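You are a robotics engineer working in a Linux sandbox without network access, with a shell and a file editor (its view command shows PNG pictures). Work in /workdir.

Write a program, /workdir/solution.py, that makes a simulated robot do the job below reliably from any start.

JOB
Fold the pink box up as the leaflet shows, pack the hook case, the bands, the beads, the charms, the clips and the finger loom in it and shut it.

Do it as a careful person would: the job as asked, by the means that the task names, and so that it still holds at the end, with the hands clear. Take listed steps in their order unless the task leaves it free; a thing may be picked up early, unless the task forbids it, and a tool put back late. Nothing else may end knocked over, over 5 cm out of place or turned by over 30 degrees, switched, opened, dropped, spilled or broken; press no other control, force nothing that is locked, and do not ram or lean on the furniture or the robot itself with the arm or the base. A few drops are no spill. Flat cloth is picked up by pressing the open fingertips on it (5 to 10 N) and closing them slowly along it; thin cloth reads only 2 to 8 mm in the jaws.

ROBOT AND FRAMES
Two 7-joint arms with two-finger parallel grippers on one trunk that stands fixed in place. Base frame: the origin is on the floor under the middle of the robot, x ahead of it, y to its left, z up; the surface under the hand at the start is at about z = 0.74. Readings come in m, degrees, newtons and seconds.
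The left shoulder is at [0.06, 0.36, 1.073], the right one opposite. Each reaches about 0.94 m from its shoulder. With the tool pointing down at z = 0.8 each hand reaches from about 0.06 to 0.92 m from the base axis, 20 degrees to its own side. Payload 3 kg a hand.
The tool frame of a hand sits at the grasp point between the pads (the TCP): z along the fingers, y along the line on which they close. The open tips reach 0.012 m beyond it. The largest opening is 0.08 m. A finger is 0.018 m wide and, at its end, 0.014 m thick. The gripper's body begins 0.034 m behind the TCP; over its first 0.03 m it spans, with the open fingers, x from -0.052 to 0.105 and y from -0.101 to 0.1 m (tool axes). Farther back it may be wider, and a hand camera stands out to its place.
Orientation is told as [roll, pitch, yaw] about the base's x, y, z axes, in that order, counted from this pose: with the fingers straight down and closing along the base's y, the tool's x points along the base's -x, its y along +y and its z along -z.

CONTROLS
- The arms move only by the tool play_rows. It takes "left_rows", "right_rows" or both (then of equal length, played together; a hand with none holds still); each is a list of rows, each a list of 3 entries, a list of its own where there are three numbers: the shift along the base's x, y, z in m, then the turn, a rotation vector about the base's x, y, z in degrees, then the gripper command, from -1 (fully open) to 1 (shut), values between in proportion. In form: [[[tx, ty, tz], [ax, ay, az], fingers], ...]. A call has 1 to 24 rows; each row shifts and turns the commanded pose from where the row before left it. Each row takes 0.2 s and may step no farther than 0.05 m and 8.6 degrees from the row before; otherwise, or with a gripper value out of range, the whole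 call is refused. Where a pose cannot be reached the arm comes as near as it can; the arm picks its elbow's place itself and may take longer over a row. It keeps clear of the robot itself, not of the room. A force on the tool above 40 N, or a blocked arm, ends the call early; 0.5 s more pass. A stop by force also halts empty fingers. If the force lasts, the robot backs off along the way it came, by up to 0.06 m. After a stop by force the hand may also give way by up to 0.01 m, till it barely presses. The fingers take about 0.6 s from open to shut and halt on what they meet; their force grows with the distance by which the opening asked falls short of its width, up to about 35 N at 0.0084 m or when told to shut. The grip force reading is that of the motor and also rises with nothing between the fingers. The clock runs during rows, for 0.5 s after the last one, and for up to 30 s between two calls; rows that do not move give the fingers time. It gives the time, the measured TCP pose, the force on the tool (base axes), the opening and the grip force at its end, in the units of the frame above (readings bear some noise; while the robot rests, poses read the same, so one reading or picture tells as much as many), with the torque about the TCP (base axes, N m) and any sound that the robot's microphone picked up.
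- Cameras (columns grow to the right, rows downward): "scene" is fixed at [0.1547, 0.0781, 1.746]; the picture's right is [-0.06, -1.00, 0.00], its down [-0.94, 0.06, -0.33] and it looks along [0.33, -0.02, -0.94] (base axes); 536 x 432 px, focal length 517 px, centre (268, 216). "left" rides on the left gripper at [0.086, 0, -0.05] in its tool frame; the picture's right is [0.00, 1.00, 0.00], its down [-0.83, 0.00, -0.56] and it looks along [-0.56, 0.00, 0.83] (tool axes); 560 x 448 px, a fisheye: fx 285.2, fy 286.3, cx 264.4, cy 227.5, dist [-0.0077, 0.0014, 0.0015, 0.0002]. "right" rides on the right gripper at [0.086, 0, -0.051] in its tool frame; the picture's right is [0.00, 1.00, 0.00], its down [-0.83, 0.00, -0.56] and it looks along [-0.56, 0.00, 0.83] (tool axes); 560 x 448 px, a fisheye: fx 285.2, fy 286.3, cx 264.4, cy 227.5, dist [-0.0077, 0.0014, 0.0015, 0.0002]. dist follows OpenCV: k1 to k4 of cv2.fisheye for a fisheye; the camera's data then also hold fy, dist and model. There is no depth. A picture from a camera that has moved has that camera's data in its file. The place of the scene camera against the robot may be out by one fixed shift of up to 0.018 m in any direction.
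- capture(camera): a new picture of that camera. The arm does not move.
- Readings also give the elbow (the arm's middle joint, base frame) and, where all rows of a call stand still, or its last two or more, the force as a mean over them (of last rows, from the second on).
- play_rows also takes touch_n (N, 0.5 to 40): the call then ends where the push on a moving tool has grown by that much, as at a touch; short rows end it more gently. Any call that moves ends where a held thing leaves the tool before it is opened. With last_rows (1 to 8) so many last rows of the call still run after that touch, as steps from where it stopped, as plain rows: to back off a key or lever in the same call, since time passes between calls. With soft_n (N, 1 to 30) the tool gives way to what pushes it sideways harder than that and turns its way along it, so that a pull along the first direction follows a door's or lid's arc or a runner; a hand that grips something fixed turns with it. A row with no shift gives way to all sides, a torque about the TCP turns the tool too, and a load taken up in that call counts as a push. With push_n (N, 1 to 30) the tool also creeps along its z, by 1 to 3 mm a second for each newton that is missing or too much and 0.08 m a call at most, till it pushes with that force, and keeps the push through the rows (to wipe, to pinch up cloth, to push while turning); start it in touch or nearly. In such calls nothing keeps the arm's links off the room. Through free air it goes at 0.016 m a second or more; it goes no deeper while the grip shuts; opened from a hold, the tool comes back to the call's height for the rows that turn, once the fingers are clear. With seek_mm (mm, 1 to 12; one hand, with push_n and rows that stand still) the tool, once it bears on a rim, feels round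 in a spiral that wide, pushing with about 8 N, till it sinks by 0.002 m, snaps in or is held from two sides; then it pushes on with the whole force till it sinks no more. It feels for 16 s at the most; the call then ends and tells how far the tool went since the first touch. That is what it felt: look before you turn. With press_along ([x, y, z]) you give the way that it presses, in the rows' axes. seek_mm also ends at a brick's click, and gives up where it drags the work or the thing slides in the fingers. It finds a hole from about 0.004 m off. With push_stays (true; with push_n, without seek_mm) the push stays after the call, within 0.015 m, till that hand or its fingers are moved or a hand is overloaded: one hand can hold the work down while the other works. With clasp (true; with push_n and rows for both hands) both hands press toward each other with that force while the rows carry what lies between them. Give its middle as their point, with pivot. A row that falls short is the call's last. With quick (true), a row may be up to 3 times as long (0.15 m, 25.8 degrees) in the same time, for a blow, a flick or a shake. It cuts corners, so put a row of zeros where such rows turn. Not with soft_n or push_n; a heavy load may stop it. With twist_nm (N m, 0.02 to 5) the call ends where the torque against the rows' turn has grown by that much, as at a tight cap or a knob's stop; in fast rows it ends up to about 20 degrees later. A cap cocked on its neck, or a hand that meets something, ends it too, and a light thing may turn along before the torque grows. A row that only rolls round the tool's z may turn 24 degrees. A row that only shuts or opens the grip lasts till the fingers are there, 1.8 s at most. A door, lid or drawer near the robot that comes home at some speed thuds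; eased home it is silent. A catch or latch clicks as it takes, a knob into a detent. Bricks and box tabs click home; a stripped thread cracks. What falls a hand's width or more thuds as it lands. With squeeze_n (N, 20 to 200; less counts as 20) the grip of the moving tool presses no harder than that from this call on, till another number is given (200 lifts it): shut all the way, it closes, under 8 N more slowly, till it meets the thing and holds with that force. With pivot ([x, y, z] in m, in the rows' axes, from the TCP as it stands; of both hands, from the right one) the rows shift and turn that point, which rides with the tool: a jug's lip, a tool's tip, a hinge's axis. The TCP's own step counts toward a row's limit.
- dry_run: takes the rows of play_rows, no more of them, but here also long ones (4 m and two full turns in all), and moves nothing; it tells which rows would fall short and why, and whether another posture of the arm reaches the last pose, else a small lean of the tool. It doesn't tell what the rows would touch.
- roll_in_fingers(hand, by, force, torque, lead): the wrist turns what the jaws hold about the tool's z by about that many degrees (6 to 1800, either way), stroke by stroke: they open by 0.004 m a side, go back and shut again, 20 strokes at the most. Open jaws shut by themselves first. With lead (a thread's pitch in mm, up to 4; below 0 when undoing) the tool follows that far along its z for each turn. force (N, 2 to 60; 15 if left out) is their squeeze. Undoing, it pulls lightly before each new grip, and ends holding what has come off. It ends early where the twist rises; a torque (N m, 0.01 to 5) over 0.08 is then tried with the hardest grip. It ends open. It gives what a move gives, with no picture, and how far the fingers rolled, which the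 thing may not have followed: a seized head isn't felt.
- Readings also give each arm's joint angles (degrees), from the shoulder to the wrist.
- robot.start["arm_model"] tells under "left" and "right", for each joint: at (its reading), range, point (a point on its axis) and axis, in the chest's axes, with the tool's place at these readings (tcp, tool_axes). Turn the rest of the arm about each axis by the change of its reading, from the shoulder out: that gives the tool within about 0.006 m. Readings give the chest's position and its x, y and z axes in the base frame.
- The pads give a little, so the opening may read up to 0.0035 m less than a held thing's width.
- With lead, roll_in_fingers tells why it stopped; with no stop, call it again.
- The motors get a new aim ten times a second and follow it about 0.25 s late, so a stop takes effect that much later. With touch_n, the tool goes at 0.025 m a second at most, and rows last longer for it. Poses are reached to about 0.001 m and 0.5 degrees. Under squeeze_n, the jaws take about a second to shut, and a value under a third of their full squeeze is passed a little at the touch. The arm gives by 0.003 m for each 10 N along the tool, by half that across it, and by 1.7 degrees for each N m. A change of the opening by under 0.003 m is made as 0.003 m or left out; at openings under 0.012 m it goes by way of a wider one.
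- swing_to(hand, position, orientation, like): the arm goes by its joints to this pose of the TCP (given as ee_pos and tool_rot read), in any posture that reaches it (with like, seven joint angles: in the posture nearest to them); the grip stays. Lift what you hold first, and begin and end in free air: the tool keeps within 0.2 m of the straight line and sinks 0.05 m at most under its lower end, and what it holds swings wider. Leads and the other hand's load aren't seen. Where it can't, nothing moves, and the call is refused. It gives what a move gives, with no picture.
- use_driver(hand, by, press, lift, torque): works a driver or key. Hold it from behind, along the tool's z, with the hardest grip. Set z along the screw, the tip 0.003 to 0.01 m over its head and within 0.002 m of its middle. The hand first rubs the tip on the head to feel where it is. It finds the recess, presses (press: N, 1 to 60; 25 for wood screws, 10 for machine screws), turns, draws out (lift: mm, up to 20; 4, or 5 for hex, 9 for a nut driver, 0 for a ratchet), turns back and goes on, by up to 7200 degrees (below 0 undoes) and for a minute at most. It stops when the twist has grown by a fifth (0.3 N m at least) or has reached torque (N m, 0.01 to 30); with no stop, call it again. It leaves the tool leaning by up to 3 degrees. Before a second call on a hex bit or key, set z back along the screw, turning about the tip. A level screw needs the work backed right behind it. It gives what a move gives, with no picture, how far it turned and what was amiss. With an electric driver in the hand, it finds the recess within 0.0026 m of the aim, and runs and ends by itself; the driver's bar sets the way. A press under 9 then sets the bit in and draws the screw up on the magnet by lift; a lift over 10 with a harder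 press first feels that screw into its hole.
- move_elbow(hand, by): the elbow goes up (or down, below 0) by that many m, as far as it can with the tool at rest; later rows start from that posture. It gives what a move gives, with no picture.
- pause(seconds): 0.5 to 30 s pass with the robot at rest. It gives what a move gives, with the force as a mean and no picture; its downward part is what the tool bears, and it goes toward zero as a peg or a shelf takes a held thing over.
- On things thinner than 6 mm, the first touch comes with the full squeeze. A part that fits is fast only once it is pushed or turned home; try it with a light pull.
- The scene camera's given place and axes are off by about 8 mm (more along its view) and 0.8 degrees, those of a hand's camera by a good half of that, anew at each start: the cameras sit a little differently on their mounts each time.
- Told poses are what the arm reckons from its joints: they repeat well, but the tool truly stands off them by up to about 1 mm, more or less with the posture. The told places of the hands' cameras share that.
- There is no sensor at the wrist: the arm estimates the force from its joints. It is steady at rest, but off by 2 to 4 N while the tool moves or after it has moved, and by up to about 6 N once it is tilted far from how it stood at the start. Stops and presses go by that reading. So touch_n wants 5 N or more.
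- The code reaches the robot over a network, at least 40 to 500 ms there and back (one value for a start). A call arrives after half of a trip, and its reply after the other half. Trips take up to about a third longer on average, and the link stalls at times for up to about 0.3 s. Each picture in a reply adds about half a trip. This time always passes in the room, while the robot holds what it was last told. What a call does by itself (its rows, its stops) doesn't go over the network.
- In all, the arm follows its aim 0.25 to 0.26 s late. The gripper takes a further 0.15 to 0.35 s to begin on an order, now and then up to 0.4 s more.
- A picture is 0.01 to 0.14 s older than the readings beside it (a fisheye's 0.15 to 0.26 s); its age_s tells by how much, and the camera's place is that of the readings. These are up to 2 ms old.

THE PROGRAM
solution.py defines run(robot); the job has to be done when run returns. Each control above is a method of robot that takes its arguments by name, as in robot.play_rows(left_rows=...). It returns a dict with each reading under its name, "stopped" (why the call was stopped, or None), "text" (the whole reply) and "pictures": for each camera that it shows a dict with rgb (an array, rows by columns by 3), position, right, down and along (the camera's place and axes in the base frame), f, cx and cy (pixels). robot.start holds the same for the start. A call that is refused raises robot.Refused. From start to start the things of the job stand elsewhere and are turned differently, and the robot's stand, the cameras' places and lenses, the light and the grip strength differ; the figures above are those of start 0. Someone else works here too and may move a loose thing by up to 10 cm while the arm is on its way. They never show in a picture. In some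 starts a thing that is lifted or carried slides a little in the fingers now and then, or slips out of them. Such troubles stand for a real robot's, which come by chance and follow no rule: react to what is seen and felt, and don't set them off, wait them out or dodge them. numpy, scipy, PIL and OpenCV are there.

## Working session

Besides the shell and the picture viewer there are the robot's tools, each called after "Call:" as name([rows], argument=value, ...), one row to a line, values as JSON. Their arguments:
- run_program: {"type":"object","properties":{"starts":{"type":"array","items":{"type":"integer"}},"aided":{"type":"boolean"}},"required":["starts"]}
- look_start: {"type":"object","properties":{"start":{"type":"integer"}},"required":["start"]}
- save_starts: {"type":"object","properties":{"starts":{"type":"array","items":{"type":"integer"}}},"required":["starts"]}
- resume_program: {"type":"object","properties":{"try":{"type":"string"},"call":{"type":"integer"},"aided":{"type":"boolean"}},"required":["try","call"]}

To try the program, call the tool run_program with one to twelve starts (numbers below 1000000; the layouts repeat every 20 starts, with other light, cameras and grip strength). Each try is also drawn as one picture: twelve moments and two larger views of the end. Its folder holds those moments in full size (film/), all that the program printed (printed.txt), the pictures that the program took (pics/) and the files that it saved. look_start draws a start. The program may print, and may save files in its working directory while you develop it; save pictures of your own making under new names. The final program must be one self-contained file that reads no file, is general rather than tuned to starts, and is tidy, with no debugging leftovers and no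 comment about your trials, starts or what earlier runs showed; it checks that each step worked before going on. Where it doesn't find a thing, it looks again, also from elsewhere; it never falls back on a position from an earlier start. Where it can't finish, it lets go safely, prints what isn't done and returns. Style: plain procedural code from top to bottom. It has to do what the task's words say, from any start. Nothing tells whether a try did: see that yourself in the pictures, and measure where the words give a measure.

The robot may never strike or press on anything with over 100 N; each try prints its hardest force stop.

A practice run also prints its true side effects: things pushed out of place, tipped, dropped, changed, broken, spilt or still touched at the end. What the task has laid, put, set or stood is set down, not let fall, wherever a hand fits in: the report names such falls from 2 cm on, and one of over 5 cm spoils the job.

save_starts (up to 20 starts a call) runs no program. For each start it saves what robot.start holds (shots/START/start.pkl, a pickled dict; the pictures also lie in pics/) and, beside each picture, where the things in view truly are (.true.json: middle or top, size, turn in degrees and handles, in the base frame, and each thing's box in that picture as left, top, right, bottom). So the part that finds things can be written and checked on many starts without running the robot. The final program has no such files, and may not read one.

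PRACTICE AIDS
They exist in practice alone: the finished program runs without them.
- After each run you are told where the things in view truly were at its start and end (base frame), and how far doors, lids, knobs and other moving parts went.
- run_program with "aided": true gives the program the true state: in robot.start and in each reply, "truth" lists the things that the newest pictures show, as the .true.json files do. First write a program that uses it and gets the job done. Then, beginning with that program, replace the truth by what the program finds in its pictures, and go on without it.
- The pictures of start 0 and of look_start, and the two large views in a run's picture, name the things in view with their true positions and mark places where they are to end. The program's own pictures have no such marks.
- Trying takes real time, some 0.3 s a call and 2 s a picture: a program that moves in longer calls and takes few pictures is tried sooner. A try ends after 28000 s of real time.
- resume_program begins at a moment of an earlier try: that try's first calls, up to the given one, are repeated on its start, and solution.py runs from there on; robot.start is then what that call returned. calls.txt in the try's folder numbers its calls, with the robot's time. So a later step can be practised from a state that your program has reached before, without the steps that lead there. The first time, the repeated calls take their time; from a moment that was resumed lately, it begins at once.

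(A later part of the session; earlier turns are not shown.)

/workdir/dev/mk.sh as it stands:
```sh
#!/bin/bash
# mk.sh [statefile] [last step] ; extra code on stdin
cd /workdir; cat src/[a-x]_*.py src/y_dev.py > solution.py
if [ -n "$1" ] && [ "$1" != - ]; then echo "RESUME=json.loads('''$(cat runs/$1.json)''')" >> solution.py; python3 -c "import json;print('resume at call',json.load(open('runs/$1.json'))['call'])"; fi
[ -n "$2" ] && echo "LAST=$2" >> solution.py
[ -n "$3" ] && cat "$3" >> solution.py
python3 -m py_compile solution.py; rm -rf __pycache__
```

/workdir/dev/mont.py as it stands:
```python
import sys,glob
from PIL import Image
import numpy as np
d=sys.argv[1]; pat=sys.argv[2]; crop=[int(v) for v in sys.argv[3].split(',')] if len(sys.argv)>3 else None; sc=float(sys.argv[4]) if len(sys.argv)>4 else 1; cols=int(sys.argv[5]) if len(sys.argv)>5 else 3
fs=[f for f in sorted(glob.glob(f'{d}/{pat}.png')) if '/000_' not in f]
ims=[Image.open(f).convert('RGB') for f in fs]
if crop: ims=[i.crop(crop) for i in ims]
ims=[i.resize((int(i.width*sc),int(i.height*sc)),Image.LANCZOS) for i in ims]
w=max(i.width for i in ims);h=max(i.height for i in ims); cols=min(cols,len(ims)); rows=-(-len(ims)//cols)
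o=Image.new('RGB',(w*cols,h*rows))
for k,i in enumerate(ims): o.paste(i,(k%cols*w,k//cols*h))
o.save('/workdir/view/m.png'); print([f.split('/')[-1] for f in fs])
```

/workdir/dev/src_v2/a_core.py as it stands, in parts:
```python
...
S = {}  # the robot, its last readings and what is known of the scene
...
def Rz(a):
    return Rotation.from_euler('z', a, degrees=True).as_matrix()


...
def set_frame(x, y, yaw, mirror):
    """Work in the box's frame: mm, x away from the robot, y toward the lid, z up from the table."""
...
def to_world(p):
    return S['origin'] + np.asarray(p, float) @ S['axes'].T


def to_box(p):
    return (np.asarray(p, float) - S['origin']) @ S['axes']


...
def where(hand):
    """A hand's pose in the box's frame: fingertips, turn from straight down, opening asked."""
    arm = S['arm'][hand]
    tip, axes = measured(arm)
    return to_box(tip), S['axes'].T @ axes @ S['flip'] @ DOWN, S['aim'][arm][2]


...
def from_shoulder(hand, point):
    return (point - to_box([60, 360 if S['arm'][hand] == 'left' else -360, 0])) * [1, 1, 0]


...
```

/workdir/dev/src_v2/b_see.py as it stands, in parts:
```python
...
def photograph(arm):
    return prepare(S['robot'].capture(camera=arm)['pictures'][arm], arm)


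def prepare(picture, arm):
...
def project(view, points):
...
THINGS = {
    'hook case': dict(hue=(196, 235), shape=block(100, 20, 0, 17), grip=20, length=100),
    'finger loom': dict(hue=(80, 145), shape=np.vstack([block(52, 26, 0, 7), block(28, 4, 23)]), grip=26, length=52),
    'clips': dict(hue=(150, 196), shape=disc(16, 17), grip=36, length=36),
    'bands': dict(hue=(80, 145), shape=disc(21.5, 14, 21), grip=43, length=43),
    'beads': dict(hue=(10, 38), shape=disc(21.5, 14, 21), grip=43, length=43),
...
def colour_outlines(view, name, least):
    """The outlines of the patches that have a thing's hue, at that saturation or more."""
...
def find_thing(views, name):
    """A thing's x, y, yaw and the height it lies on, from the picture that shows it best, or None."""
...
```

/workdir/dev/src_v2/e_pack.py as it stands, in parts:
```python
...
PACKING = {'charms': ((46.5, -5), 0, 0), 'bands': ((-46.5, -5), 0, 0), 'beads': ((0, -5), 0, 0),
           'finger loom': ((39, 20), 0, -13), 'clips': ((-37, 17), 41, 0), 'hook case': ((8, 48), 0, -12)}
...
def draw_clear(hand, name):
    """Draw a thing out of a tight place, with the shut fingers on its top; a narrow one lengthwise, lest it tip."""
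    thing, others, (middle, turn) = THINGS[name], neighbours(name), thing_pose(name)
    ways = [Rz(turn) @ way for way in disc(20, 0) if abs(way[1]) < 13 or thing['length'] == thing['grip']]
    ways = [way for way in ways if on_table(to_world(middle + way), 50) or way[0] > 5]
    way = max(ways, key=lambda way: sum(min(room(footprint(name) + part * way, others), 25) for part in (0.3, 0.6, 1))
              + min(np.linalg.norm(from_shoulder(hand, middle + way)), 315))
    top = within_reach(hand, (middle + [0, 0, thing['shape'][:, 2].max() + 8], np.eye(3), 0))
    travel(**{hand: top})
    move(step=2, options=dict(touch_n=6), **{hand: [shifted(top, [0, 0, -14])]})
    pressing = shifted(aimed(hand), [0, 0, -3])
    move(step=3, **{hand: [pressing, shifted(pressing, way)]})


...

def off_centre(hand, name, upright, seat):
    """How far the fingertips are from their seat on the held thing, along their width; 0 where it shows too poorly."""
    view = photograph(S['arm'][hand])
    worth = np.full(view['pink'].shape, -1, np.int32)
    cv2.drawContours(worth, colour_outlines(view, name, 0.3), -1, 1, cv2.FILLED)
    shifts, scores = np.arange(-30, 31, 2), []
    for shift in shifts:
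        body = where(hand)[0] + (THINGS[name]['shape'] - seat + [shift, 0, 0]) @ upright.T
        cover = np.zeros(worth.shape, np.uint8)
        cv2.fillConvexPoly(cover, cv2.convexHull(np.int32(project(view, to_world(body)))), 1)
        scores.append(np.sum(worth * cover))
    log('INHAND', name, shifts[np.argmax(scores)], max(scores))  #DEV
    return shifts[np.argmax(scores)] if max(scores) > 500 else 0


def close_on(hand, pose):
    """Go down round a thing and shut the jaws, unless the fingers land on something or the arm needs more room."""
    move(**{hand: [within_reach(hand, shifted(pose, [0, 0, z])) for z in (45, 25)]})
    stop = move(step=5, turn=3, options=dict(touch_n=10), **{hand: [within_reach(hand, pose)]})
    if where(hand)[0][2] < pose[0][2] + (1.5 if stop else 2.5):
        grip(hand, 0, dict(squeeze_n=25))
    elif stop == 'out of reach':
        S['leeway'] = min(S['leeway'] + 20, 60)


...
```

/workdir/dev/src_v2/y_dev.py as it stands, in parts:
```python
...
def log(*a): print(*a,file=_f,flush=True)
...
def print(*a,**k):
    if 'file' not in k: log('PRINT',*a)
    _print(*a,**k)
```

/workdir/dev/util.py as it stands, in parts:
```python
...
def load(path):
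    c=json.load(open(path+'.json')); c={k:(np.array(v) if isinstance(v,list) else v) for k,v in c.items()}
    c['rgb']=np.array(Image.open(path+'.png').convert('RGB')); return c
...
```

```bash
cd /workdir; cat > dev/trace.py <<'P'
import sys,json,glob,numpy as np
from PIL import Image
exec(open('src/a_core.py').read()+''.join(l for l in open('src/b_see.py') if '#DEV' not in l))
np.set_printoptions(precision=0,suppress=True)
d,name=sys.argv[1:3]; lo,hi=(int(v) for v in sys.argv[3:5])
S.update(mount={'left':np.zeros(6),'right':np.zeros(6)},packed=[],edge=(150,0),things={},angles={}); set_frame(0,0,0,1)
on_table=lambda *a: True
for f in sorted(glob.glob(f'{d}/pics/*.json'),key=lambda f:int(f.split('/')[-1].split('_')[0])):
    n,cam=f.split('/')[-1][:-5].split('_')
    if cam=='scene' or not lo<=int(n)<=hi: continue
    pic=json.load(open(f)); pic['rgb']=np.array(Image.open(f[:-4]+'png').convert('RGB'))
    v=prepare(pic,cam); t=find_thing([v],name)
    if t is not None or len(sys.argv)>5: print(n,cam,v['place'],t)
P
python3 dev/trace.py runs/098_start448 "hook case" 0 99999 | awk '{k=int($0*1)} {print}' | cut -c1-80 | awk 'NR%1==0' | tail -75
```

```text
102 right [ 708. -379.  931.] [ 681. -300.  109.    0.]
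110 right [ 707. -378.  947.] [ 680. -300.  109.    0.]
118 right [ 707. -379.  917.] [ 679. -300.  109.    0.]
126 right [ 707. -380.  933.] [ 674. -281.  109.    0.]
140 right [ 408. -250.  919.] [ 683. -300.  179.    0.]
195 right [ 542. -255.  993.] [ 683. -305.  180.    0.]
211 right [ 538. -275.  993.] [ 684. -306.  180.    0.]
225 right [ 538. -274.  992.] [ 683. -306.  180.    0.]
252 right [ 534. -271.  993.] [ 684. -306.  180.    0.]
276 right [ 530. -274.  994.] [ 684. -306.  180.    0.]
285 right [ 534. -274.  995.] [ 684. -306.  180.    0.]
304 right [ 536. -274.  994.] [ 684. -305.  180.    0.]
324 right [ 536. -274.  994.] [ 684. -306.  180.    0.]
330 right [ 535. -274.  993.] [ 684. -306.  180.    0.]
353 right [ 537. -273.  992.] [ 684. -306.  180.    0.]
379 right [ 539. -272.  992.] [ 684. -306.    0.    0.]
388 right [ 536. -353.  993.] [ 684. -305.  179.    0.]
410 right [ 538. -353.  992.] [ 684. -305.  179.    0.]
433 right [ 536. -352.  992.] [ 684. -305.  179.    0.]
454 right [ 537. -351.  991.] [ 684. -304.  179.    0.]
514 right [ 538. -353.  993.] [ 683. -304.  179.    0.]
520 right [ 482. -344.  918.] [ 682. -299.  179.    0.]
532 right [ 415. -342.  918.] [ 684. -298.  179.    0.]
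545 right [ 585. -300.  919.] [ 680. -300.    0.    0.]
552 right [ 585. -302.  934.] [ 680. -301.    1.    0.]
559 right [ 586. -304.  949.] [ 680. -302.    2.    0.]
566 right [ 585. -307.  919.] [ 681. -303.    2.    0.]
574 right [ 586. -308.  932.] [ 701. -302.    2.    0.]
581 right [ 606. -306.  947.] [ 701. -303.    2.    0.]
588 right [ 606. -308.  917.] [ 701. -303.    2.    0.]
595 right [ 606. -309.  932.] [ 702. -304.    2.    0.]
602 right [ 607. -309.  947.] [ 723. -302.    2.    0.]
609 right [ 629. -307.  917.] [ 723. -304.    2.    0.]
617 right [ 629. -310.  932.] [ 723. -305.    3.    0.]
624 right [ 629. -312.  947.] [ 723. -306.    3.    0.]
631 right [ 628. -313.  918.] [ 744. -305.    3.    0.]
644 right [ 538. -353.  992.] [ 748. -310.    3.    0.]
651 right [ 649. -312.  917.] [ 744. -306.    3.    0.]
658 right [ 649. -313.  932.] [ 744. -306.    4.    0.]
665 right [ 650. -315.  947.] [ 744. -308.    4.    0.]
672 right [ 650. -317.  918.] [ 744. -310.    4.    0.]
679 right [ 650. -319.  933.] [ 766. -308.    4.    0.]
686 right [ 671. -317.  948.] [ 765. -310.    4.    0.]
694 right [ 672. -318.  918.] [ 765. -306.    4.    0.]
701 right [ 671. -315.  933.] [ 765. -308.    4.    0.]
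708 right [ 671. -317.  947.] [ 785. -306.    4.    0.]
715 right [ 690. -314.  917.] [ 786. -311.    4.    0.]
722 right [ 691. -319.  932.] [ 786. -311.    4.    0.]
729 right [ 691. -320.  947.] [ 785. -312.    4.    0.]
737 right [ 690. -322.  918.] [ 803. -311.    4.    0.]
756 right [ 707. -321.  917.] [ 804. -312.    5.    0.]
763 right [ 708. -322.  932.] [ 803. -313.    5.    0.]
770 right [ 708. -323.  947.] [ 804. -314.    5.    0.]
778 right [ 708. -325.  917.] [ 804. -315.    5.    0.]
785 right [ 709. -325.  932.] [ 823. -313.    5.    0.]
792 right [ 728. -324.  948.] [ 824. -318.    5.    0.]
799 right [ 730. -329.  918.] [ 824. -318.    5.    0.]
806 right [ 729. -329.  933.] [ 824. -319.    6.    0.]
813 right [ 729. -329.  947.] [ 843. -318.    5.    0.]
820 right [ 745. -329.  916.] [ 843. -319.    5.    0.]
828 right [ 745. -330.  930.] [ 843. -320.    6.    0.]
835 right [ 745. -330.  946.] [ 843. -322.    5.    0.]
842 right [ 745. -332.  916.] [ 864. -319.    6.    0.]
861 right [ 762. -329.  908.] [ 862. -319.    6.    0.]
869 right [ 760. -330.  924.] [ 862. -319.    6.    0.]
876 right [ 759. -330.  940.] [ 862. -319.    6.    0.]
883 right [ 762. -330.  908.] [ 863. -319.    6.    0.]
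890 right [ 760. -330.  924.] [ 880. -318.    6.    0.]
897 right [ 766. -330.  934.] [ 880. -319.    6.    0.]
904 right [ 771. -330.  903.] [ 880. -319.    6.    0.]
911 right [ 769. -331.  919.] [ 880. -320.    6.    0.]
918 right [ 768. -332.  935.] [ 900. -319.    6.    0.]
920 right [ 648. -261. 1013.] [ 903. -320.    7.    0.]
923 right [ 648. -381. 1013.] [ 903. -318.    6.    0.]
925 right [ 474. -371. 1013.] [ 906. -318.    6.    0.]
```

```bash
cd /workdir; ls runs/098_start448/pics | grep png | awk -F_ '$1+0>=20 && $1+0<=135 || $1+0>=540 && $1+0<=570' | tr '\n' ' '; python3 dev/mont.py runs/098_start448/pics "5[45][59602]_right" 0,0,560,448 1 2
```

```text
021_right.png 026_right.png 030_right.png 035_right.png 038_right.png 043_right.png 047_right.png 056_right.png 061_right.png 065_right.png 073_right.png 075_right.png 078_right.png 082_right.png 086_right.png 094_right.png 098_right.png 102_right.png 106_right.png 110_right.png 114_right.png 118_right.png 126_right.png 131_right.png 133_right.png 545_right.png 549_right.png 552_right.png 556_right.png 559_right.png 563_right.png 566_right.png ['545_right.png', '549_right.png', '552_right.png', '556_right.png', '559_right.png']
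```

View /workdir/view/m.png

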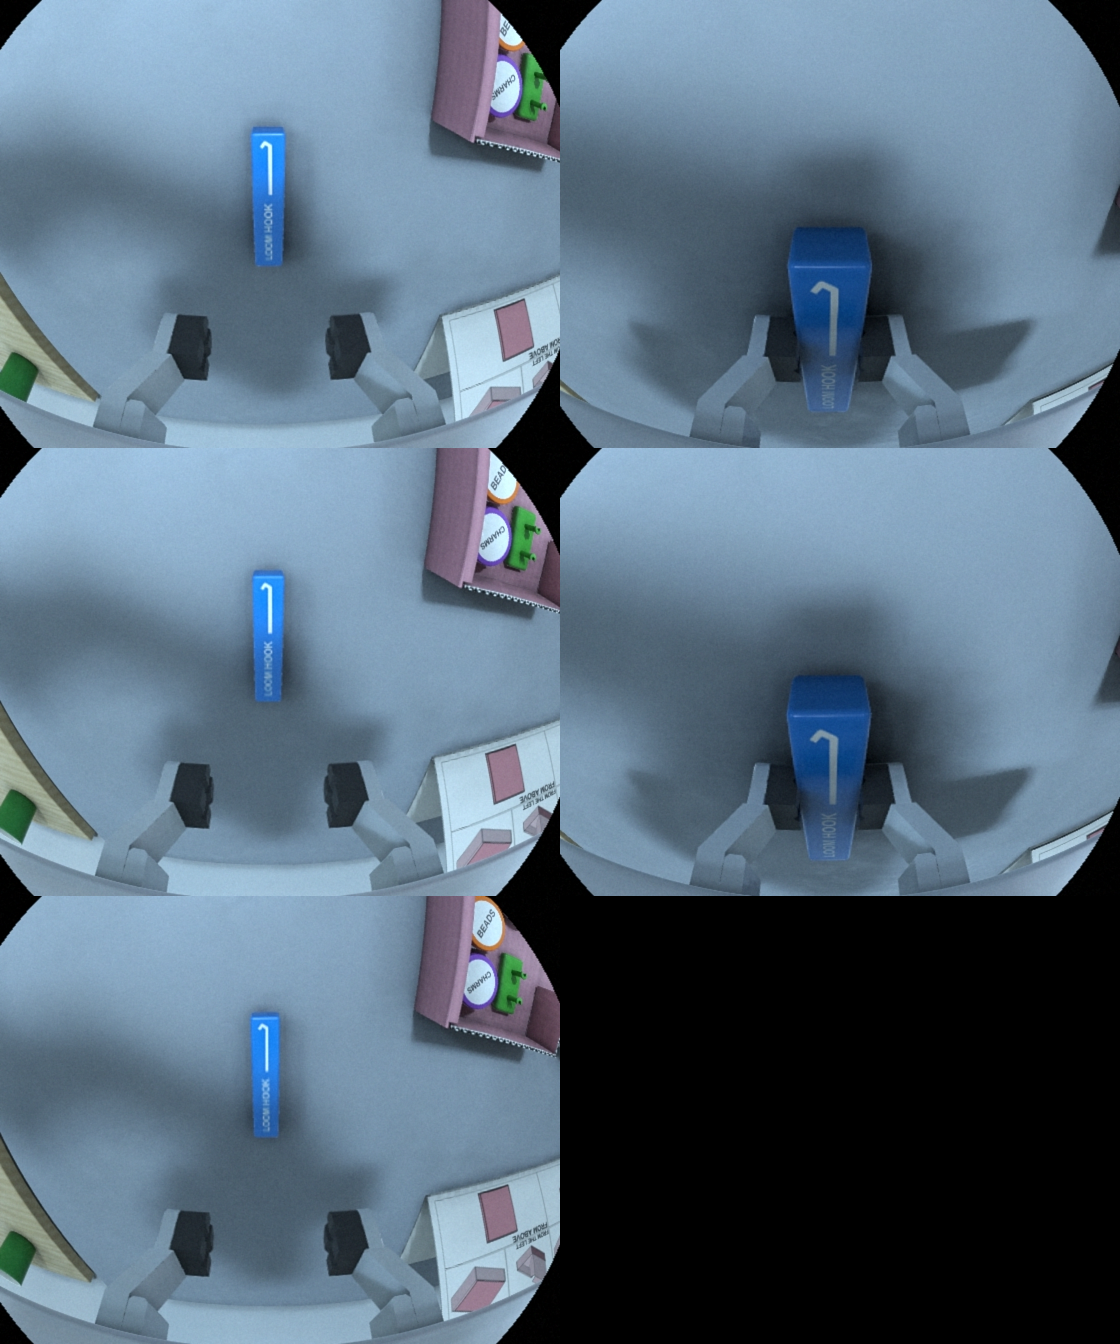

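```bash
cd /workdir; cat > dev/inhand.py <<'P'
import sys,json,glob,numpy as np,re
from PIL import Image
from multiprocessing import Pool
exec(''.join(l for f in ('a_core.py','b_see.py','c_fold.py','e_pack.py') for l in open(f'src/{f}') if '#DEV' not in l))
S.update(mount={'left':np.zeros(6),'right':np.zeros(6)}); set_frame(0,0,0,1)
CAM=np.array([[0,1,0],[-0.83,0,-0.56],[-0.56,0,0.83]])
def load(f):
    pic=json.load(open(f)); pic['rgb']=np.array(Image.open(f[:-4]+'png').convert('RGB'))
    v=prepare(pic,f.split('_')[-1][:-5]); tool=v['axes'].T@CAM
    tip=v['place']-tool@[86,0,-50.5]+12*tool[:,2]
    return v,to_box(tip),Rz(np.degrees(np.arctan2(-tool[1,0],-tool[0,0])))
def old(view,tip,name,upright,seat):
    worth = np.full(view['pink'].shape, -1, np.int32)
    cv2.drawContours(worth, colour_outlines(view, name, 0.3), -1, 1, cv2.FILLED)
    shifts, scores = np.arange(-30, 31, 2), []
    for shift in shifts:
        body = tip + (THINGS[name]['shape'] - seat + [shift, 0, 0]) @ upright.T
        cover = np.zeros(worth.shape, np.uint8)
        cv2.fillConvexPoly(cover, cv2.convexHull(np.int32(project(view, to_world(body)))), 1)
        scores.append(np.sum(worth * cover))
    return int(shifts[np.argmax(scores)]),int(max(scores))
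def new(view,tip,name,upright,seat):
    covers={}
    for shift in range(-30,31,2):
        body = tip + (THINGS[name]['shape'] - seat + [shift, 0, 0]) @ upright.T
        covers[shift]=cv2.fillConvexPoly(np.zeros(view['pink'].shape, np.uint8), cv2.convexHull(np.int32(project(view, to_world(body)))), 1)
    out=[]
    for least in (0.2,0.3,0.45,0.6):
        best=(0,0)
        for o in colour_outlines(view,name,least):
            patch=cv2.drawContours(np.zeros(view['pink'].shape, np.uint8),[o],-1,1,cv2.FILLED)
            if (patch&covers[0]).any():
                best=max([best]+[(round(np.count_nonzero(patch&c)/np.count_nonzero(patch|c),2),s) for s,c in covers.items()])
        out.append(best)
    return out
def job(a):
    f,name,off,logged=a; v,tip,up=load(f); seat=np.array([off,0,4.5])
    return f,name,logged,old(v,tip,name,up,seat),new(v,tip,name,up,seat)
jobs=[]
for d in sys.argv[1:]:
    pics=sorted([f for f in glob.glob(d+'/pics/*.json') if 'scene' not in f and '/000_' not in f],key=lambda f:int(f.split('/')[-1].split('_')[0]))
    k=-1; spot=None; step=0
    for l in open(d+'/log.txt'):
        if '] cap ' in l: k+=1
        if 'STEP' in l: step=int(l.split('STEP ')[1][0])
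        m=re.match(r'INHAND (.*) (-?\d+) (-?\d+)',l)
        if m: jobs.append((pics[k],m[1],PACKING[m[1]][2] if step==6 else 0,int(m[2])))
jobs+=[(f'runs/098_start448/pics/{n}_right.json','hook case',-12,99) for n in (549,556,563)]
import pickle
with Pool(4) as p: R=p.map(job,jobs)
pickle.dump(R,open('/tmp/inhand.pkl','wb'))
for r in R[-3:]: print(r)
for name in THINGS:
    rs=[r for r in R if r[1]==name]; iou=np.array([max(r[4])[0] for r in rs]); dd=np.array([max(r[4])[1]-r[3][0] for r in rs])
    print(name,len(rs),'iou pct',np.percentile(iou,[0,5,25,50,95]),'diff',np.percentile(dd,[0,5,50,95,100]),'new',np.percentile([max(r[4])[1] for r in rs],[0,5,50,95,100]),'old unseen',sum(r[3][1]<500 for r in rs))
P
nproc; time python3 dev/inhand.py runs/095_* runs/096_* runs/091_*
```

```text
2
('runs/098_start448/pics/549_right.json', 'hook case', 99, (-30, 20577), [(np.float64(0.08), -24), (np.float64(0.11), -30), (np.float64(0.84), -4), (np.float64(0.6), -4)])
('runs/098_start448/pics/556_right.json', 'hook case', 99, (-30, 20698), [(np.float64(0.09), -30), (np.float64(0.11), -28), (np.float64(0.84), -2), (np.float64(0.61), -4)])
('runs/098_start448/pics/563_right.json', 'hook case', 99, (-30, 20705), [(np.float64(0.09), -30), (np.float64(0.12), -30), (np.float64(0.83), -2), (np.float64(0.59), -4)])
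hook case 75 iou pct [0.52  0.621 0.71  0.77  0.876] diff [-2.  0.  0.  2. 28.] new [-8. -6. -2.  6. 10.] old unseen 0
finger loom 68 iou pct [0.49   0.527  0.71   0.75   0.8565] diff [-2.  0.  0.  0.  2.] new [-8. -6.  0.  8. 12.] old unseen 1
clips 82 iou pct [0.58  0.59  0.645 0.725 0.86 ] diff [-2.  0.  0.  0.  2.] new [-12.  -8.   0.  14.  16.] old unseen 8
bands 52 iou pct [0.36   0.3955 0.44   0.45   0.9045] diff [-2. -2.  0.  0.  2.] new [-8. -6. -2. 10. 12.] old unseen 49
beads 51 iou pct [0.33  0.435 0.73  0.82  0.92 ] diff [-2. -2.  0.  2.  2.] new [-8. -7.  0. 12. 14.] old unseen 16
charms 48 iou pct [0.35   0.36   0.4    0.44   0.8795] diff [-2. -2.  0.  0.  0.] new [-8. -6.  0. 10. 12.] old unseen 46
real	0m10.257s
user	0m16.881s
sys	0m2.798s
```

```bash
cd /workdir; sed -i 's/patch=cv2.drawContours(np.zeros(view\[.pink.\].shape, np.uint8),\[o\],-1,1,cv2.FILLED)/patch=cv2.fillConvexPoly(np.zeros(view["pink"].shape, np.uint8),cv2.convexHull(o),1)/' dev/inhand.py; python3 dev/inhand.py runs/095_* runs/096_* runs/091_* | tail -6; cat runs/09[156]_*/log.txt | grep INHAND | sed -E 's/INHAND (.*) (-?[0-9]+) -?[0-9]+/\1 \2/' | sort | uniq -c | awk '{printf "%s; ", $0}' | sed -E 's/ +/ /g'
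```

```text
hook case 75 iou pct [0.52  0.661 0.73  0.78  0.883] diff [-2.  0.  0.  2. 28.] new [-8.  -6.  -2.   4.6 10. ] old unseen 0
finger loom 68 iou pct [0.51   0.5475 0.75   0.785  0.8965] diff [-2. -2.  0.  0.  2.] new [-8. -6.  0.  8. 12.] old unseen 1
clips 82 iou pct [0.59   0.5905 0.67   0.74   0.8695] diff [-2. -2.  0.  0.  2.] new [-12.  -8.   0.  14.  16.] old unseen 8
bands 52 iou pct [0.67   0.731  0.81   0.85   0.9145] diff [-2.  -2.   0.   0.9  2. ] new [-10.   -6.9  -2.   10.   14. ] old unseen 49
beads 51 iou pct [0.64 0.74 0.81 0.86 0.92] diff [-6. -4.  0.  2.  2.] new [-10.  -9.  -2.  12.  14.] old unseen 16
charms 48 iou pct [0.67   0.6975 0.7875 0.85   0.91  ] diff [-2.  -1.3  0.   2.   2. ] new [-8. -4.  0. 10. 14.] old unseen 46
 23 bands -2; 1 bands -4; 1 bands -6; 21 bands 0; 6 bands 2; 20 beads -2; 8 beads -4; 1 beads -6; 18 beads 0; 4 beads 2; 9 charms -2; 28 charms 0; 11 charms 2; 13 clips 0; 51 clips 2; 16 clips 4; 2 clips 6; 1 finger loom -2; 2 finger loom 0; 36 finger loom 2; 27 finger loom 4; 2 finger loom 6; 19 hook case 0; 49 hook case 2; 4 hook case 4; 
```

```bash
cd /workdir; python3 dev/mont.py runs/098_start455/film "*" 2>/dev/null | head -1 | cut -c1-300; python3 - <<'P'
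import re
L=[l.split() for l in open('/workdir/runs/098_start455/calls.txt')]
print(len(L)); print(' '.join(f"{l[0]}:{l[3][0:2]}" for l in L if l[3]!='play_rows' and l[3]!='capture'))
P
```

```text
['00_0s.png', '01_38s.png', '02_73s.png', '03_112s.png', '04_162s.png', '05_226s.png', '06_281s.png', '07_398s.png', '08_547s.png', '09_675s.png', '10_791s.png', '11_924s.png']
526
1:sw 2:sw 110:sw 131:sw 138:pa 141:sw 152:pa 157:pa 170:pa 175:pa 179:sw 187:sw 206:pa 221:pa 250:pa 278:pa 304:sw 334:pa 355:pa 496:pa 518:pa
```

```bash
cd /workdir; python3 - <<'P'
p='/workdir/src/e_pack.py'; s=open(p).read()
old=s[s.index('def off_centre('):s.index('def close_on(')]
new='''def off_centre(hand, name, upright, seat):
    """How far the fingertips are from their seat on the held thing, along their width; 0 where it shows too poorly."""
    def filled(pixels):
        return cv2.fillConvexPoly(np.zeros(view['pink'].shape, np.uint8), cv2.convexHull(np.int32(pixels)), 1)

    view, body = photograph(S['arm'][hand]), where(hand)[0] + (THINGS[name]['shape'] - seat) @ upright.T
    covers = {shift: filled(project(view, to_world(body + shift * upright[:, 0]))) for shift in range(-30, 31, 2)}
    patches = [filled(outline) for least in (0.2, 0.3, 0.45, 0.6) for outline in colour_outlines(view, name, least)]
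    fits = [(np.count_nonzero(patch & cover) / np.count_nonzero(patch | cover), shift)
            for patch in patches if np.any(patch & covers[0]) for shift, cover in covers.items()]
    log('INHAND', name, *max(fits + [(0.45, 0)])[::-1])  #DEV
    return max(fits + [(0.45, 0)])[1]


'''
s=s.replace(old,new)
s=s.replace('''              + min(np.linalg.norm(from_shoulder(hand, middle + way)), 315))''','''              - np.interp(np.linalg.norm(from_shoulder(hand, middle + way)), [0, 315, 550, 950], [315, 0, 0, 100]))''')
open(p,'w').write(s)
P
dev/mk.sh -
```

```text
(no output)
```

Call:
run_program(starts=[448,455,475,495,447,454], aided=true)

```text
start 448: the program ran to its end; ended at 797 s after 447 calls; force stops 0; side effects: none; picture: runs/099_start448/film.png
truly, at the start (base frame, m): pink box middle [0.604, -0.026, 0.741], turned -16.0 degrees; hook case middle [0.732, -0.243, 0.748], turned -72.0 degrees; pink box inside top [0.605, -0.024, 0.743], turned -16.0 degrees; bands middle [0.444, 0.082, 0.75], turned 131.0 degrees; beads middle [0.495, 0.386, 0.75], turned 154.0 degrees; charms middle [0.553, 0.284, 0.75], turned -47.0 degrees; clips middle [0.494, -0.248, 0.748], turned -36.0 degrees; finger loom middle [0.421, -0.082, 0.751], turned 52.0 degrees; pink box lid flap middle [0.678, 0.235, 0.741], turned to 0.0 degrees (shut 90.0, open 0.0); pink box lid middle [0.654, 0.152, 0.741], turned to 0.0 degrees (shut 90.0, open 0.0); pink box left lid wing middle [0.564, 0.181, 0.741], turned to 0.0 degrees (shut 90.0, open 0.0); pink box right lid wing middle [0.746, 0.13, 0.741], turned to 0.0 degrees (shut 90.0, open 0.0); leaflet middle [0.896, 0.122, 0.873], turned -81.0 degrees; pink box back wall middle [0.63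, 0.066, 0.741], turned to -0.0 degrees (shut 90.0, open 0.0); pink box inner wall middle [0.564, -0.169, 0.741], turned to 0.0 degrees (shut 90.0, open 0.0); pink box left back ear middle [0.529, 0.094, 0.741], turned to 0.0 degrees (shut 90.0, open 0.0)
truly, at the end (base frame, m): pink box middle [0.539, -0.115, 0.741], turned 0.0 degrees; pink box inside top [0.539, -0.114, 0.743], turned 0.0 degrees; pink box wall top middle [0.539, -0.184, 0.789], turned to 87.8 degrees (shut 90.0, open 0.0); pink box front wall middle [0.539, -0.187, 0.765], turned to 89.4 degrees (shut 90.0, open 0.0); pink box inner wall middle [0.539, -0.18, 0.766], turned to 91.3 degrees (shut 90.0, open 0.0); pink box lid flap middle [0.539, -0.176, 0.768], turned to 86.2 degrees (shut 90.0, open 0.0); pink box left side middle [0.458, -0.115, 0.765], turned to 89.3 degrees (shut 90.0, open 0.0); pink box left lid wing middle [0.463, -0.111, 0.77], turned to 92.3 degrees (shut 90.0, open 0.0); pink box lid middle [0.539, -0.108, 0.788], turned to 93.4 degrees (shut 90.0, open 0.0); pink box right side middle [0.621, -0.116, 0.765], turned to 89.3 degrees (shut 90.0, open 0.0); pink box left back ear middle [0.485, -0.047, 0.765], turned to 89.4 degrees (shut 90.0, open 0.0); pink box back wall middle [0.54, -0.043, 0.765], turned to 87.4 degrees (shut 90.0, open 0.0)
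truly, parts that move: pink box lid flap turns from 90 (shut) to 0 (open) degrees: 0 at the start, 0 to 102.6 on the way, 86.2 at the end; pink box lid turns from 90 (shut) to 0 (open) degrees: 0 at the start, -0.1 to 93.4 on the way, 93.4 at the end; pink box left lid wing turns from 90 (shut) to 0 (open) degrees: 0 at the start, 0 to 163.6 on the way, 92.3 at the end; pink box right lid wing turns from 90 (shut) to 0 (open) degrees: 0 at the start, 0 to 163 on the way, 91.5 at the end; pink box back wall turns from 90 (shut) to 0 (open) degrees: -0 at the start, -0.2 to 90.6 on the way, 87.4 at the end; pink box inner wall turns from 90 (shut) to 0 (open) degrees: 0 at the start, 0 to 108 on the way, 91.3 at the end; pink box left back ear turns from 90 (shut) to 0 (open) degrees: 0 at the start, -24.7 to 160.5 on the way, 89.4 at the end; pink box left side turns from 90 (shut) to 0 (open) degrees: -0 at the start, -0 to 146.8 on the way, 89.3 at the end
The box is folded, packed and shut.

start 455: the program ran to its end; ended at 790 s after 456 calls; force stops 1, the hardest at 40 N; side effects: none; picture: runs/099_start455/film.png
truly, at the start (base frame, m): pink box middle [0.394, 0.063, 0.741], turned -6.0 degrees; hook case middle [0.468, -0.212, 0.748], turned -88.0 degrees; pink box inside top [0.394, 0.065, 0.743], turned -6.0 degrees; bands middle [0.603, 0.307, 0.75], turned -42.0 degrees; beads middle [0.294, 0.354, 0.75], turned 80.0 degrees; charms middle [0.26, 0.234, 0.75], turned 177.0 degrees; clips middle [0.291, -0.231, 0.748], turned 111.0 degrees; finger loom middle [0.401, -0.372, 0.751], turned 142.0 degrees; pink box right lid wing middle [0.508, 0.24, 0.741], turned to 0.0 degrees (shut 90.0, open 0.0); leaflet middle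 [0.679, -0.021, 0.873], turned -106.0 degrees; pink box lid flap middle [0.422, 0.332, 0.741], turned to 0.0 degrees (shut 90.0, open 0.0); pink box lid middle [0.413, 0.247, 0.741], turned to -0.0 degrees (shut 90.0, open 0.0); pink box right front ear middle [0.488, -0.045, 0.741], turned to -0.0 degrees (shut 90.0, open 0.0); pink box right back ear middle [0.508, 0.146, 0.741], turned to 0.0 degrees (shut 90.0, open 0.0); pink box inner wall middle [0.379, -0.085, 0.741], turned to 0.0 degrees (shut 90.0, open 0.0); pink box back wall middle [0.404, 0.158, 0.741], turned to -0.0 degrees (shut 90.0, open 0.0)
truly, at the end (base frame, m): pink box middle [0.386, -0.126, 0.741], turned 0.0 degrees; pink box inside top [0.386, -0.124, 0.743], turned 0.0 degrees; pink box wall top middle [0.386, -0.194, 0.789], turned to 89.0 degrees (shut 90.0, open 0.0); pink box front wall middle [0.386, -0.198, 0.765], turned to 89.4 degrees (shut 90.0, open 0.0); pink box inner wall middle [0.386, -0.19, 0.765], turned to 90.1 degrees (shut 90.0, open 0.0); pink box lid flap middle [0.386, -0.186, 0.77], turned to 87.2 degrees (shut 90.0, open 0.0); pink box right side middle [0.468, -0.126, 0.765], turned to 89.3 degrees (shut 90.0, open 0.0); pink box right lid wing middle [0.463, -0.122, 0.771], turned to 91.2 degrees (shut 90.0, open 0.0); pink box lid middle [0.386, -0.119, 0.789], turned to 92.4 degrees (shut 90.0, open 0.0); pink box left lid wing middle [0.31, -0.121, 0.771], turned to 93.6 degrees (shut 90.0, open 0.0); pink box left side middle [0.304, -0.125, 0.765], turned to 89.3 degrees (shut 90.0, open 0.0); pink box back wall middle [0.386, -0.053, 0.765], turned to 87.3 degrees (shut 90.0, open 0.0); leaflet middle [0.684, -0.018, 0.873], turned -105.0 degrees
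truly, parts that move: pink box right lid wing turns from 90 (shut) to 0 (open) degrees: 0 at the start, 0 to 162 on the way, 91.2 at the end; pink box lid flap turns from 90 (shut) to 0 (open) degrees: 0 at the start, 0 to 130.8 on the way, 87.2 at the end; pink box lid turns from 90 (shut) to 0 (open) degrees: -0 at the start, -0.3 to 92.4 on the way, 92.4 at the end; pink box right front ear turns from 90 (shut) to 0 (open) degrees: -0 at the start, -21.4 to 145.7 on the way, 89.6 at the end; pink box right back ear turns from 90 (shut) to 0 (open) degrees: 0 at the start, -21.7 to 161.2 on the way, 89.5 at the end; pink box inner wall turns from 90 (shut) to 0 (open) degrees: 0 at the start, 0 to 108.8 on the way, 90.1 at the end; pink box back wall turns from 90 (shut) to 0 (open) degrees: -0 at the start, -0.7 to 90.6 on the way, 87.3 at the end; pink box right side turns from 90 (shut) to 0 (open) degrees: -0 at the start, -0 to 145.8 on the way, 89.3 at the end
Trying again: a hand ran into something.
The box is folded, packed and shut.

start 475: the program ran to its end; ended at 797 s after 446 calls; force stops 0; side effects: none; picture: runs/099_start475/film.png
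truly, at the start (base frame, m): pink box middle [0.394, 0.063, 0.741], turned -6.0 degrees; hook case middle [0.468, -0.212, 0.748], turned -88.0 degrees; pink box inside top [0.394, 0.065, 0.743], turned -6.0 degrees; bands middle [0.603, 0.307, 0.75], turned -42.0 degrees; beads middle [0.294, 0.354, 0.75], turned 80.0 degrees; charms middle [0.26, 0.234, 0.75], turned 177.0 degrees; clips middle [0.291, -0.231, 0.748], turned 111.0 degrees; finger loom middle [0.401, -0.372, 0.751], turned 142.0 degrees; leaflet middle [0.679, -0.021, 0.873], turned -106.0 degrees; pink box right lid wing middle [0.508, 0.24, 0.741], turned to 0.0 degrees (shut 90.0, open 0.0); pink box right front ear middle [0.488, -0.045, 0.741], turned to -0.0 degrees (shut 90.0, open 0.0); pink box right back ear middle [0.508, 0.146, 0.741], turned to 0.0 degrees (shut 90.0, open 0.0); pink box lid middle [0.413, 0.247, 0.741], turned to -0.0 degrees (shut 90.0, open 0.0); pink box lid flap middle [0.422, 0.332, 0.741], turned to 0.0 degrees (shut 90.0, open 0.0); pink box inner wall middle [0.379, -0.085, 0.741], turned to 0.0 degrees (shut 90.0, open 0.0); pink box wall top middle [0.381, -0.059, 0.741], turned to -0.0 degrees (shut 90.0, open 0.0)
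truly, at the end (base frame, m): pink box middle [0.383, -0.117, 0.741], turned 0.0 degrees; pink box inside top [0.383, -0.115, 0.743], turned 0.0 degrees; pink box wall top middle [0.383, -0.185, 0.789], turned to 85.4 degrees (shut 90.0, open 0.0); pink box front wall middle [0.383, -0.189, 0.765], turned to 89.4 degrees (shut 90.0, open 0.0); pink box inner wall middle [0.383, -0.181, 0.766], turned to 93.7 degrees (shut 90.0, open 0.0); pink box lid flap middle [0.383, -0.177, 0.765], turned to 85.3 degrees (shut 90.0, open 0.0); pink box right side middle [0.465, -0.116, 0.765], turned to 89.5 degrees (shut 90.0, open 0.0); pink box right lid wing middle [0.459, -0.112, 0.769], turned to 91.3 degrees (shut 90.0, open 0.0); pink box lid middle [0.383, -0.11, 0.786], turned to 94.4 degrees (shut 90.0, open 0.0); pink box left lid wing middle [0.307, -0.112, 0.769], turned to 92.2 degrees (shut 90.0, open 0.0); pink box left side middle [0.301, -0.117, 0.765], turned to 89.5 degrees (shut 90.0, open 0.0); pink box back wall middle [0.383, -0.044, 0.765], turned to 87.5 degrees (shut 90.0, open 0.0); leaflet middle [0.684, -0.019, 0.873], turned -105.0 degrees
truly, parts that move: pink box right lid wing turns from 90 (shut) to 0 (open) degrees: 0 at the start, 0 to 162.2 on the way, 91.3 at the end; pink box right front ear turns from 90 (shut) to 0 (open) degrees: -0 at the start, -29.9 to 146.2 on the way, 89.6 at the end; pink box right back ear turns from 90 (shut) to 0 (open) degrees: 0 at the start, -30.5 to 160.6 on the way, 89.6 at the end; pink box lid turns from 90 (shut) to 0 (open) degrees: -0 at the start, -0 to 94.4 on the way, 94.4 at the end; pink box lid flap turns from 90 (shut) to 0 (open) degrees: 0 at the start, 0 to 104.6 on the way, 85.3 at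 the end; pink box inner wall turns from 90 (shut) to 0 (open) degrees: 0 at the start, 0 to 116.9 on the way, 93.7 at the end; pink box wall top turns from 90 (shut) to 0 (open) degrees: -0 at the start, -0.3 to 87.3 on the way, 85.4 at the end; pink box back wall turns from 90 (shut) to 0 (open) degrees: -0 at the start, -0.7 to 90.6 on the way, 87.5 at the end
The box is folded, packed and shut.

start 495: the program ran to its end; ended at 834 s after 456 calls; force stops 0; side effects: none; picture: runs/099_start495/film.png
truly, at the start (base frame, m): pink box middle [0.394, 0.063, 0.741], turned -6.0 degrees; hook case middle [0.468, -0.212, 0.748], turned -88.0 degrees; pink box inside top [0.394, 0.065, 0.743], turned -6.0 degrees; bands middle [0.602, 0.307, 0.75], turned -42.0 degrees; beads middle [0.294, 0.354, 0.75], turned 80.0 degrees; charms middle [0.26, 0.234, 0.75], turned 178.0 degrees; clips middle [0.291, -0.231, 0.748], turned 111.0 degrees; finger loom middle [0.401, -0.372, 0.751], turned 142.0 degrees; pink box right lid wing middle [0.508, 0.24, 0.741], turned to 0.0 degrees (shut 90.0, open 0.0); pink box lid middle [0.413, 0.247, 0.741], turned to -0.0 degrees (shut 90.0, open 0.0); pink box right back ear middle [0.508, 0.146, 0.741], turned to 0.0 degrees (shut 90.0, open 0.0); pink box back wall middle [0.404, 0.158, 0.741], turned to -0.0 degrees (shut 90.0, open 0.0); pink box lid flap middle [0.422, 0.332, 0.741], turned to 0.0 degrees (shut 90.0, open 0.0); leaflet middle [0.679, -0.02, 0.873], turned -106.0 degrees; pink box left lid wing middle [0.319, 0.26, 0.741], turned to 0.0 degrees (shut 90.0, open 0.0); pink box left back ear middle [0.299, 0.168, 0.741], turned to 0.0 degrees (shut 90.0, open 0.0)
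truly, at the end (base frame, m): pink box middle [0.385, -0.12, 0.741], turned 0.0 degrees; pink box inside top [0.385, -0.118, 0.743], turned 0.0 degrees; pink box wall top middle [0.385, -0.189, 0.789], turned to 87.8 degrees (shut 90.0, open 0.0); pink box front wall middle [0.384, -0.192, 0.765], turned to 89.4 degrees (shut 90.0, open 0.0); pink box inner wall middle [0.385, -0.185, 0.766], turned to 91.4 degrees (shut 90.0, open 0.0); pink box lid flap middle [0.385, -0.18, 0.769], turned to 86.8 degrees (shut 90.0, open 0.0); pink box right side middle [0.467, -0.121, 0.765], turned to 89.4 degrees (shut 90.0, open 0.0); pink box right lid wing middle [0.461, -0.116, 0.771], turned to 92.9 degrees (shut 90.0, open 0.0); pink box lid middle [0.385, -0.113, 0.788], turned to 92.8 degrees (shut 90.0, open 0.0); pink box left lid wing middle [0.309, -0.115, 0.771], turned to 93.5 degrees (shut 90.0, open 0.0); pink box left side middle [0.303, -0.12, 0.765], turned to 89.5 degrees (shut 90.0, open 0.0); pink box back wall middle [0.386, -0.047, 0.765], turned to 87.3 degrees (shut 90.0, open 0.0); leaflet middle [0.685, -0.018, 0.873], turned -105.0 degrees
truly, parts that move: pink box right lid wing turns from 90 (shut) to 0 (open) degrees: 0 at the start, 0 to 164.1 on the way, 92.9 at the end; pink box lid turns from 90 (shut) to 0 (open) degrees: -0 at the start, -0.1 to 92.8 on the way, 92.8 at the end; pink box right back ear turns from 90 (shut) to 0 (open) degrees: 0 at the start, -27.8 to 160.4 on the way, 89.5 at the end; pink box back wall turns from 90 (shut) to 0 (open) degrees: -0 at the start, -0.2 to 90.6 on the way, 87.3 at the end; pink box lid flap turns from 90 (shut) to 0 (open) degrees: 0 at the start, 0 to 132.6 on the way, 86.8 at the end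; pink box left lid wing turns from 90 (shut) to 0 (open) degrees: 0 at the start, 0 to 165 on the way, 93.5 at the end; pink box left back ear turns from 90 (shut) to 0 (open) degrees: 0 at the start, -20.2 to 161.4 on the way, 89.5 at the end; pink box right side turns from 90 (shut) to 0 (open) degrees: -0 at the start, -0 to 147.9 on the way, 89.4 at the end
The box is folded, packed and shut.

start 447: the program ran to its end; ended at 816 s after 427 calls; force stops 0; side effects: none; picture: runs/099_start447/film.png
truly, at the start (base frame, m): pink box middle [0.417, -0.03, 0.741], turned -7.0 degrees; hook case middle [0.51, -0.269, 0.748], turned 162.0 degrees; pink box inside top [0.418, -0.028, 0.743], turned -7.0 degrees; bands middle [0.278, 0.28, 0.75], turned 161.0 degrees; beads middle [0.457, 0.384, 0.75], turned -170.0 degrees; charms middle [0.366, 0.335, 0.75], turned -110.0 degrees; clips middle [0.28, -0.238, 0.748], turned 170.0 degrees; finger loom middle [0.356, -0.253, 0.751], turned 25.0 degrees; pink box right front ear middle [0.511, -0.139, 0.741], turned to -0.0 degrees (shut 90.0, open 0.0); leaflet middle [0.765, 0.106, 0.873], turned -99.0 degrees; pink box right side middle [0.522, -0.042, 0.741], turned to -0.0 degrees (shut 90.0, open 0.0); pink box right lid wing middle [0.533, 0.146, 0.741], turned to 0.0 degrees (shut 90.0, open 0.0); pink box inner wall middle [0.4, -0.177, 0.741], turned to 0.0 degrees (shut 90.0, open 0.0); pink box wall top middle [0.403, -0.151, 0.741], turned to -0.0 degrees (shut 90.0, open 0.0); pink box front wall middle [0.407, -0.124, 0.741], turned to -0.0 degrees (shut 90.0, open 0.0); pink box lid flap middle [0.448, 0.239, 0.741], turned to 0.0 degrees (shut 90.0, open 0.0)
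truly, at the end (base frame, m): pink box middle [0.439, -0.115, 0.741], turned 0.0 degrees; pink box inside top [0.439, -0.114, 0.743], turned 0.0 degrees; pink box wall top middle [0.439, -0.184, 0.789], turned to 88.7 degrees (shut 90.0, open 0.0); pink box front wall middle [0.439, -0.187, 0.765], turned to 89.4 degrees (shut 90.0, open 0.0); pink box inner wall middle [0.439, -0.18, 0.765], turned to 90.4 degrees (shut 90.0, open 0.0); pink box lid flap middle [0.439, -0.176, 0.767], turned to 86.2 degrees (shut 90.0, open 0.0); pink box lid middle [0.44, -0.108, 0.788], turned to 93.4 degrees (shut 90.0, open 0.0); pink box right side middle [0.521, -0.116, 0.765], turned to 89.3 degrees (shut 90.0, open 0.0); pink box left lid wing middle [0.364, -0.11, 0.77], turned to 94.3 degrees (shut 90.0, open 0.0); pink box left side middle [0.358, -0.115, 0.765], turned to 89.3 degrees (shut 90.0, open 0.0); pink box back wall middle [0.44, -0.043, 0.765], turned to 87.4 degrees (shut 90.0, open 0.0); pink box left back ear middle [0.385, -0.046, 0.765], turned to 89.4 degrees (shut 90.0, open 0.0); leaflet middle [0.765, 0.106, 0.873], turned -99.0 degrees
truly, parts that move: pink box right front ear turns from 90 (shut) to 0 (open) degrees: -0 at the start, -23.8 to 144 on the way, 89.6 at the end; pink box right side turns from 90 (shut) to 0 (open) degrees: -0 at the start, -0 to 146.7 on the way, 89.3 at the end; pink box right lid wing turns from 90 (shut) to 0 (open) degrees: 0 at the start, 0 to 164.6 on the way, 93.8 at the end; pink box inner wall turns from 90 (shut) to 0 (open) degrees: 0 at the start, 0 to 108 on the way, 90.4 at the end; pink box wall top turns from 90 (shut) to 0 (open) degrees: -0 at the start, -0.3 to 98.2 on the way, 88.7 at the end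; pink box front wall turns from 90 (shut) to 0 (open) degrees: -0 at the start, -0.1 to 91 on the way, 89.4 at the end; pink box lid flap turns from 90 (shut) to 0 (open) degrees: 0 at the start, 0 to 105.5 on the way, 86.2 at the end; pink box lid turns from 90 (shut) to 0 (open) degrees: -0 at the start, -0 to 93.4 on the way, 93.4 at the end
The box is folded, packed and shut.

start 454: the program ran to its end; ended at 847 s after 442 calls; force stops 0; side effects: none; picture: runs/099_start454/film.png
truly, at the start (base frame, m): pink box middle [0.577, 0.083, 0.741], turned 19.0 degrees; hook case middle [0.632, -0.212, 0.748], turned 41.0 degrees; pink box inside top [0.577, 0.085, 0.743], turned 19.0 degrees; bands middle [0.569, 0.451, 0.75], turned -179.0 degrees; beads middle [0.682, 0.341, 0.75], turned 88.0 degrees; charms middle [0.509, 0.514, 0.75], turned -7.0 degrees; clips middle [0.474, -0.137, 0.748], turned 178.0 degrees; finger loom middle [0.469, -0.195, 0.751], turned 152.0 degrees; pink box inner wall middle [0.626, -0.057, 0.741], turned to 0.0 degrees (shut 90.0, open 0.0); pink box right lid wing middle [0.606, 0.292, 0.741], turned to 0.0 degrees (shut 90.0, open 0.0); pink box lid middle [0.517, 0.259, 0.741], turned to -0.0 degrees (shut 90.0, open 0.0); pink box lid flap middle [0.489, 0.339, 0.741], turned to 0.0 degrees (shut 90.0, open 0.0); pink box wall top middle [0.617, -0.032, 0.741], turned to -0.0 degrees (shut 90.0, open 0.0); pink box front wall middle [0.609, -0.007, 0.741], turned to -0.0 degrees (shut 90.0, open 0.0); pink box right front ear middle [0.709, 0.026, 0.741], turned to -0.0 degrees (shut 90.0, open 0.0); pink box right back ear middle [0.646, 0.207, 0.741], turned to 0.0 degrees (shut 90.0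, open 0.0)
truly, at the end (base frame, m): pink box middle [0.536, -0.118, 0.741], turned -1.0 degrees; pink box inside top [0.536, -0.116, 0.743], turned -1.0 degrees; pink box wall top middle [0.535, -0.186, 0.789], turned to 85.5 degrees (shut 90.0, open 0.0); pink box front wall middle [0.535, -0.19, 0.765], turned to 89.4 degrees (shut 90.0, open 0.0); pink box inner wall middle [0.535, -0.183, 0.766], turned to 93.6 degrees (shut 90.0, open 0.0); pink box lid flap middle [0.535, -0.178, 0.767], turned to 85.9 degrees (shut 90.0, open 0.0); pink box left side middle [0.455, -0.117, 0.765], turned to 89.4 degrees (shut 90.0, open 0.0); pink box left lid wing middle [0.46, -0.112, 0.769], turned to 92.4 degrees (shut 90.0, open 0.0); pink box lid middle [0.536, -0.111, 0.787], turned to 93.7 degrees (shut 90.0, open 0.0); pink box right side middle [0.618, -0.119, 0.765], turned to 89.4 degrees (shut 90.0, open 0.0); pink box left back ear middle [0.482, -0.049, 0.765], turned to 89.5 degrees (shut 90.0, open 0.0); pink box back wall middle [0.537, -0.045, 0.765], turned to 87.4 degrees (shut 90.0, open 0.0); leaflet middle [0.835, 0.179, 0.873], turned -91.0 degrees
truly, parts that move: pink box inner wall turns from 90 (shut) to 0 (open) degrees: 0 at the start, 0 to 110.5 on the way, 93.6 at the end; pink box right lid wing turns from 90 (shut) to 0 (open) degrees: 0 at the start, 0 to 164.5 on the way, 92.9 at the end; pink box lid turns from 90 (shut) to 0 (open) degrees: -0 at the start, -0 to 93.7 on the way, 93.7 at the end; pink box lid flap turns from 90 (shut) to 0 (open) degrees: 0 at the start, 0 to 101 on the way, 85.9 at the end; pink box wall top turns from 90 (shut) to 0 (open) degrees: -0 at the start, -0.2 to 87.2 on the way, 85.5 at the end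; pink box front wall turns from 90 (shut) to 0 (open) degrees: -0 at the start, -0.1 to 91.7 on the way, 89.4 at the end; pink box right front ear turns from 90 (shut) to 0 (open) degrees: -0 at the start, -16.8 to 145.7 on the way, 89.6 at the end; pink box right back ear turns from 90 (shut) to 0 (open) degrees: 0 at the start, -17.1 to 159.5 on the way, 89.5 at the end
The finger loom slipped out of the fingers.
The box is folded, packed and shut.
```

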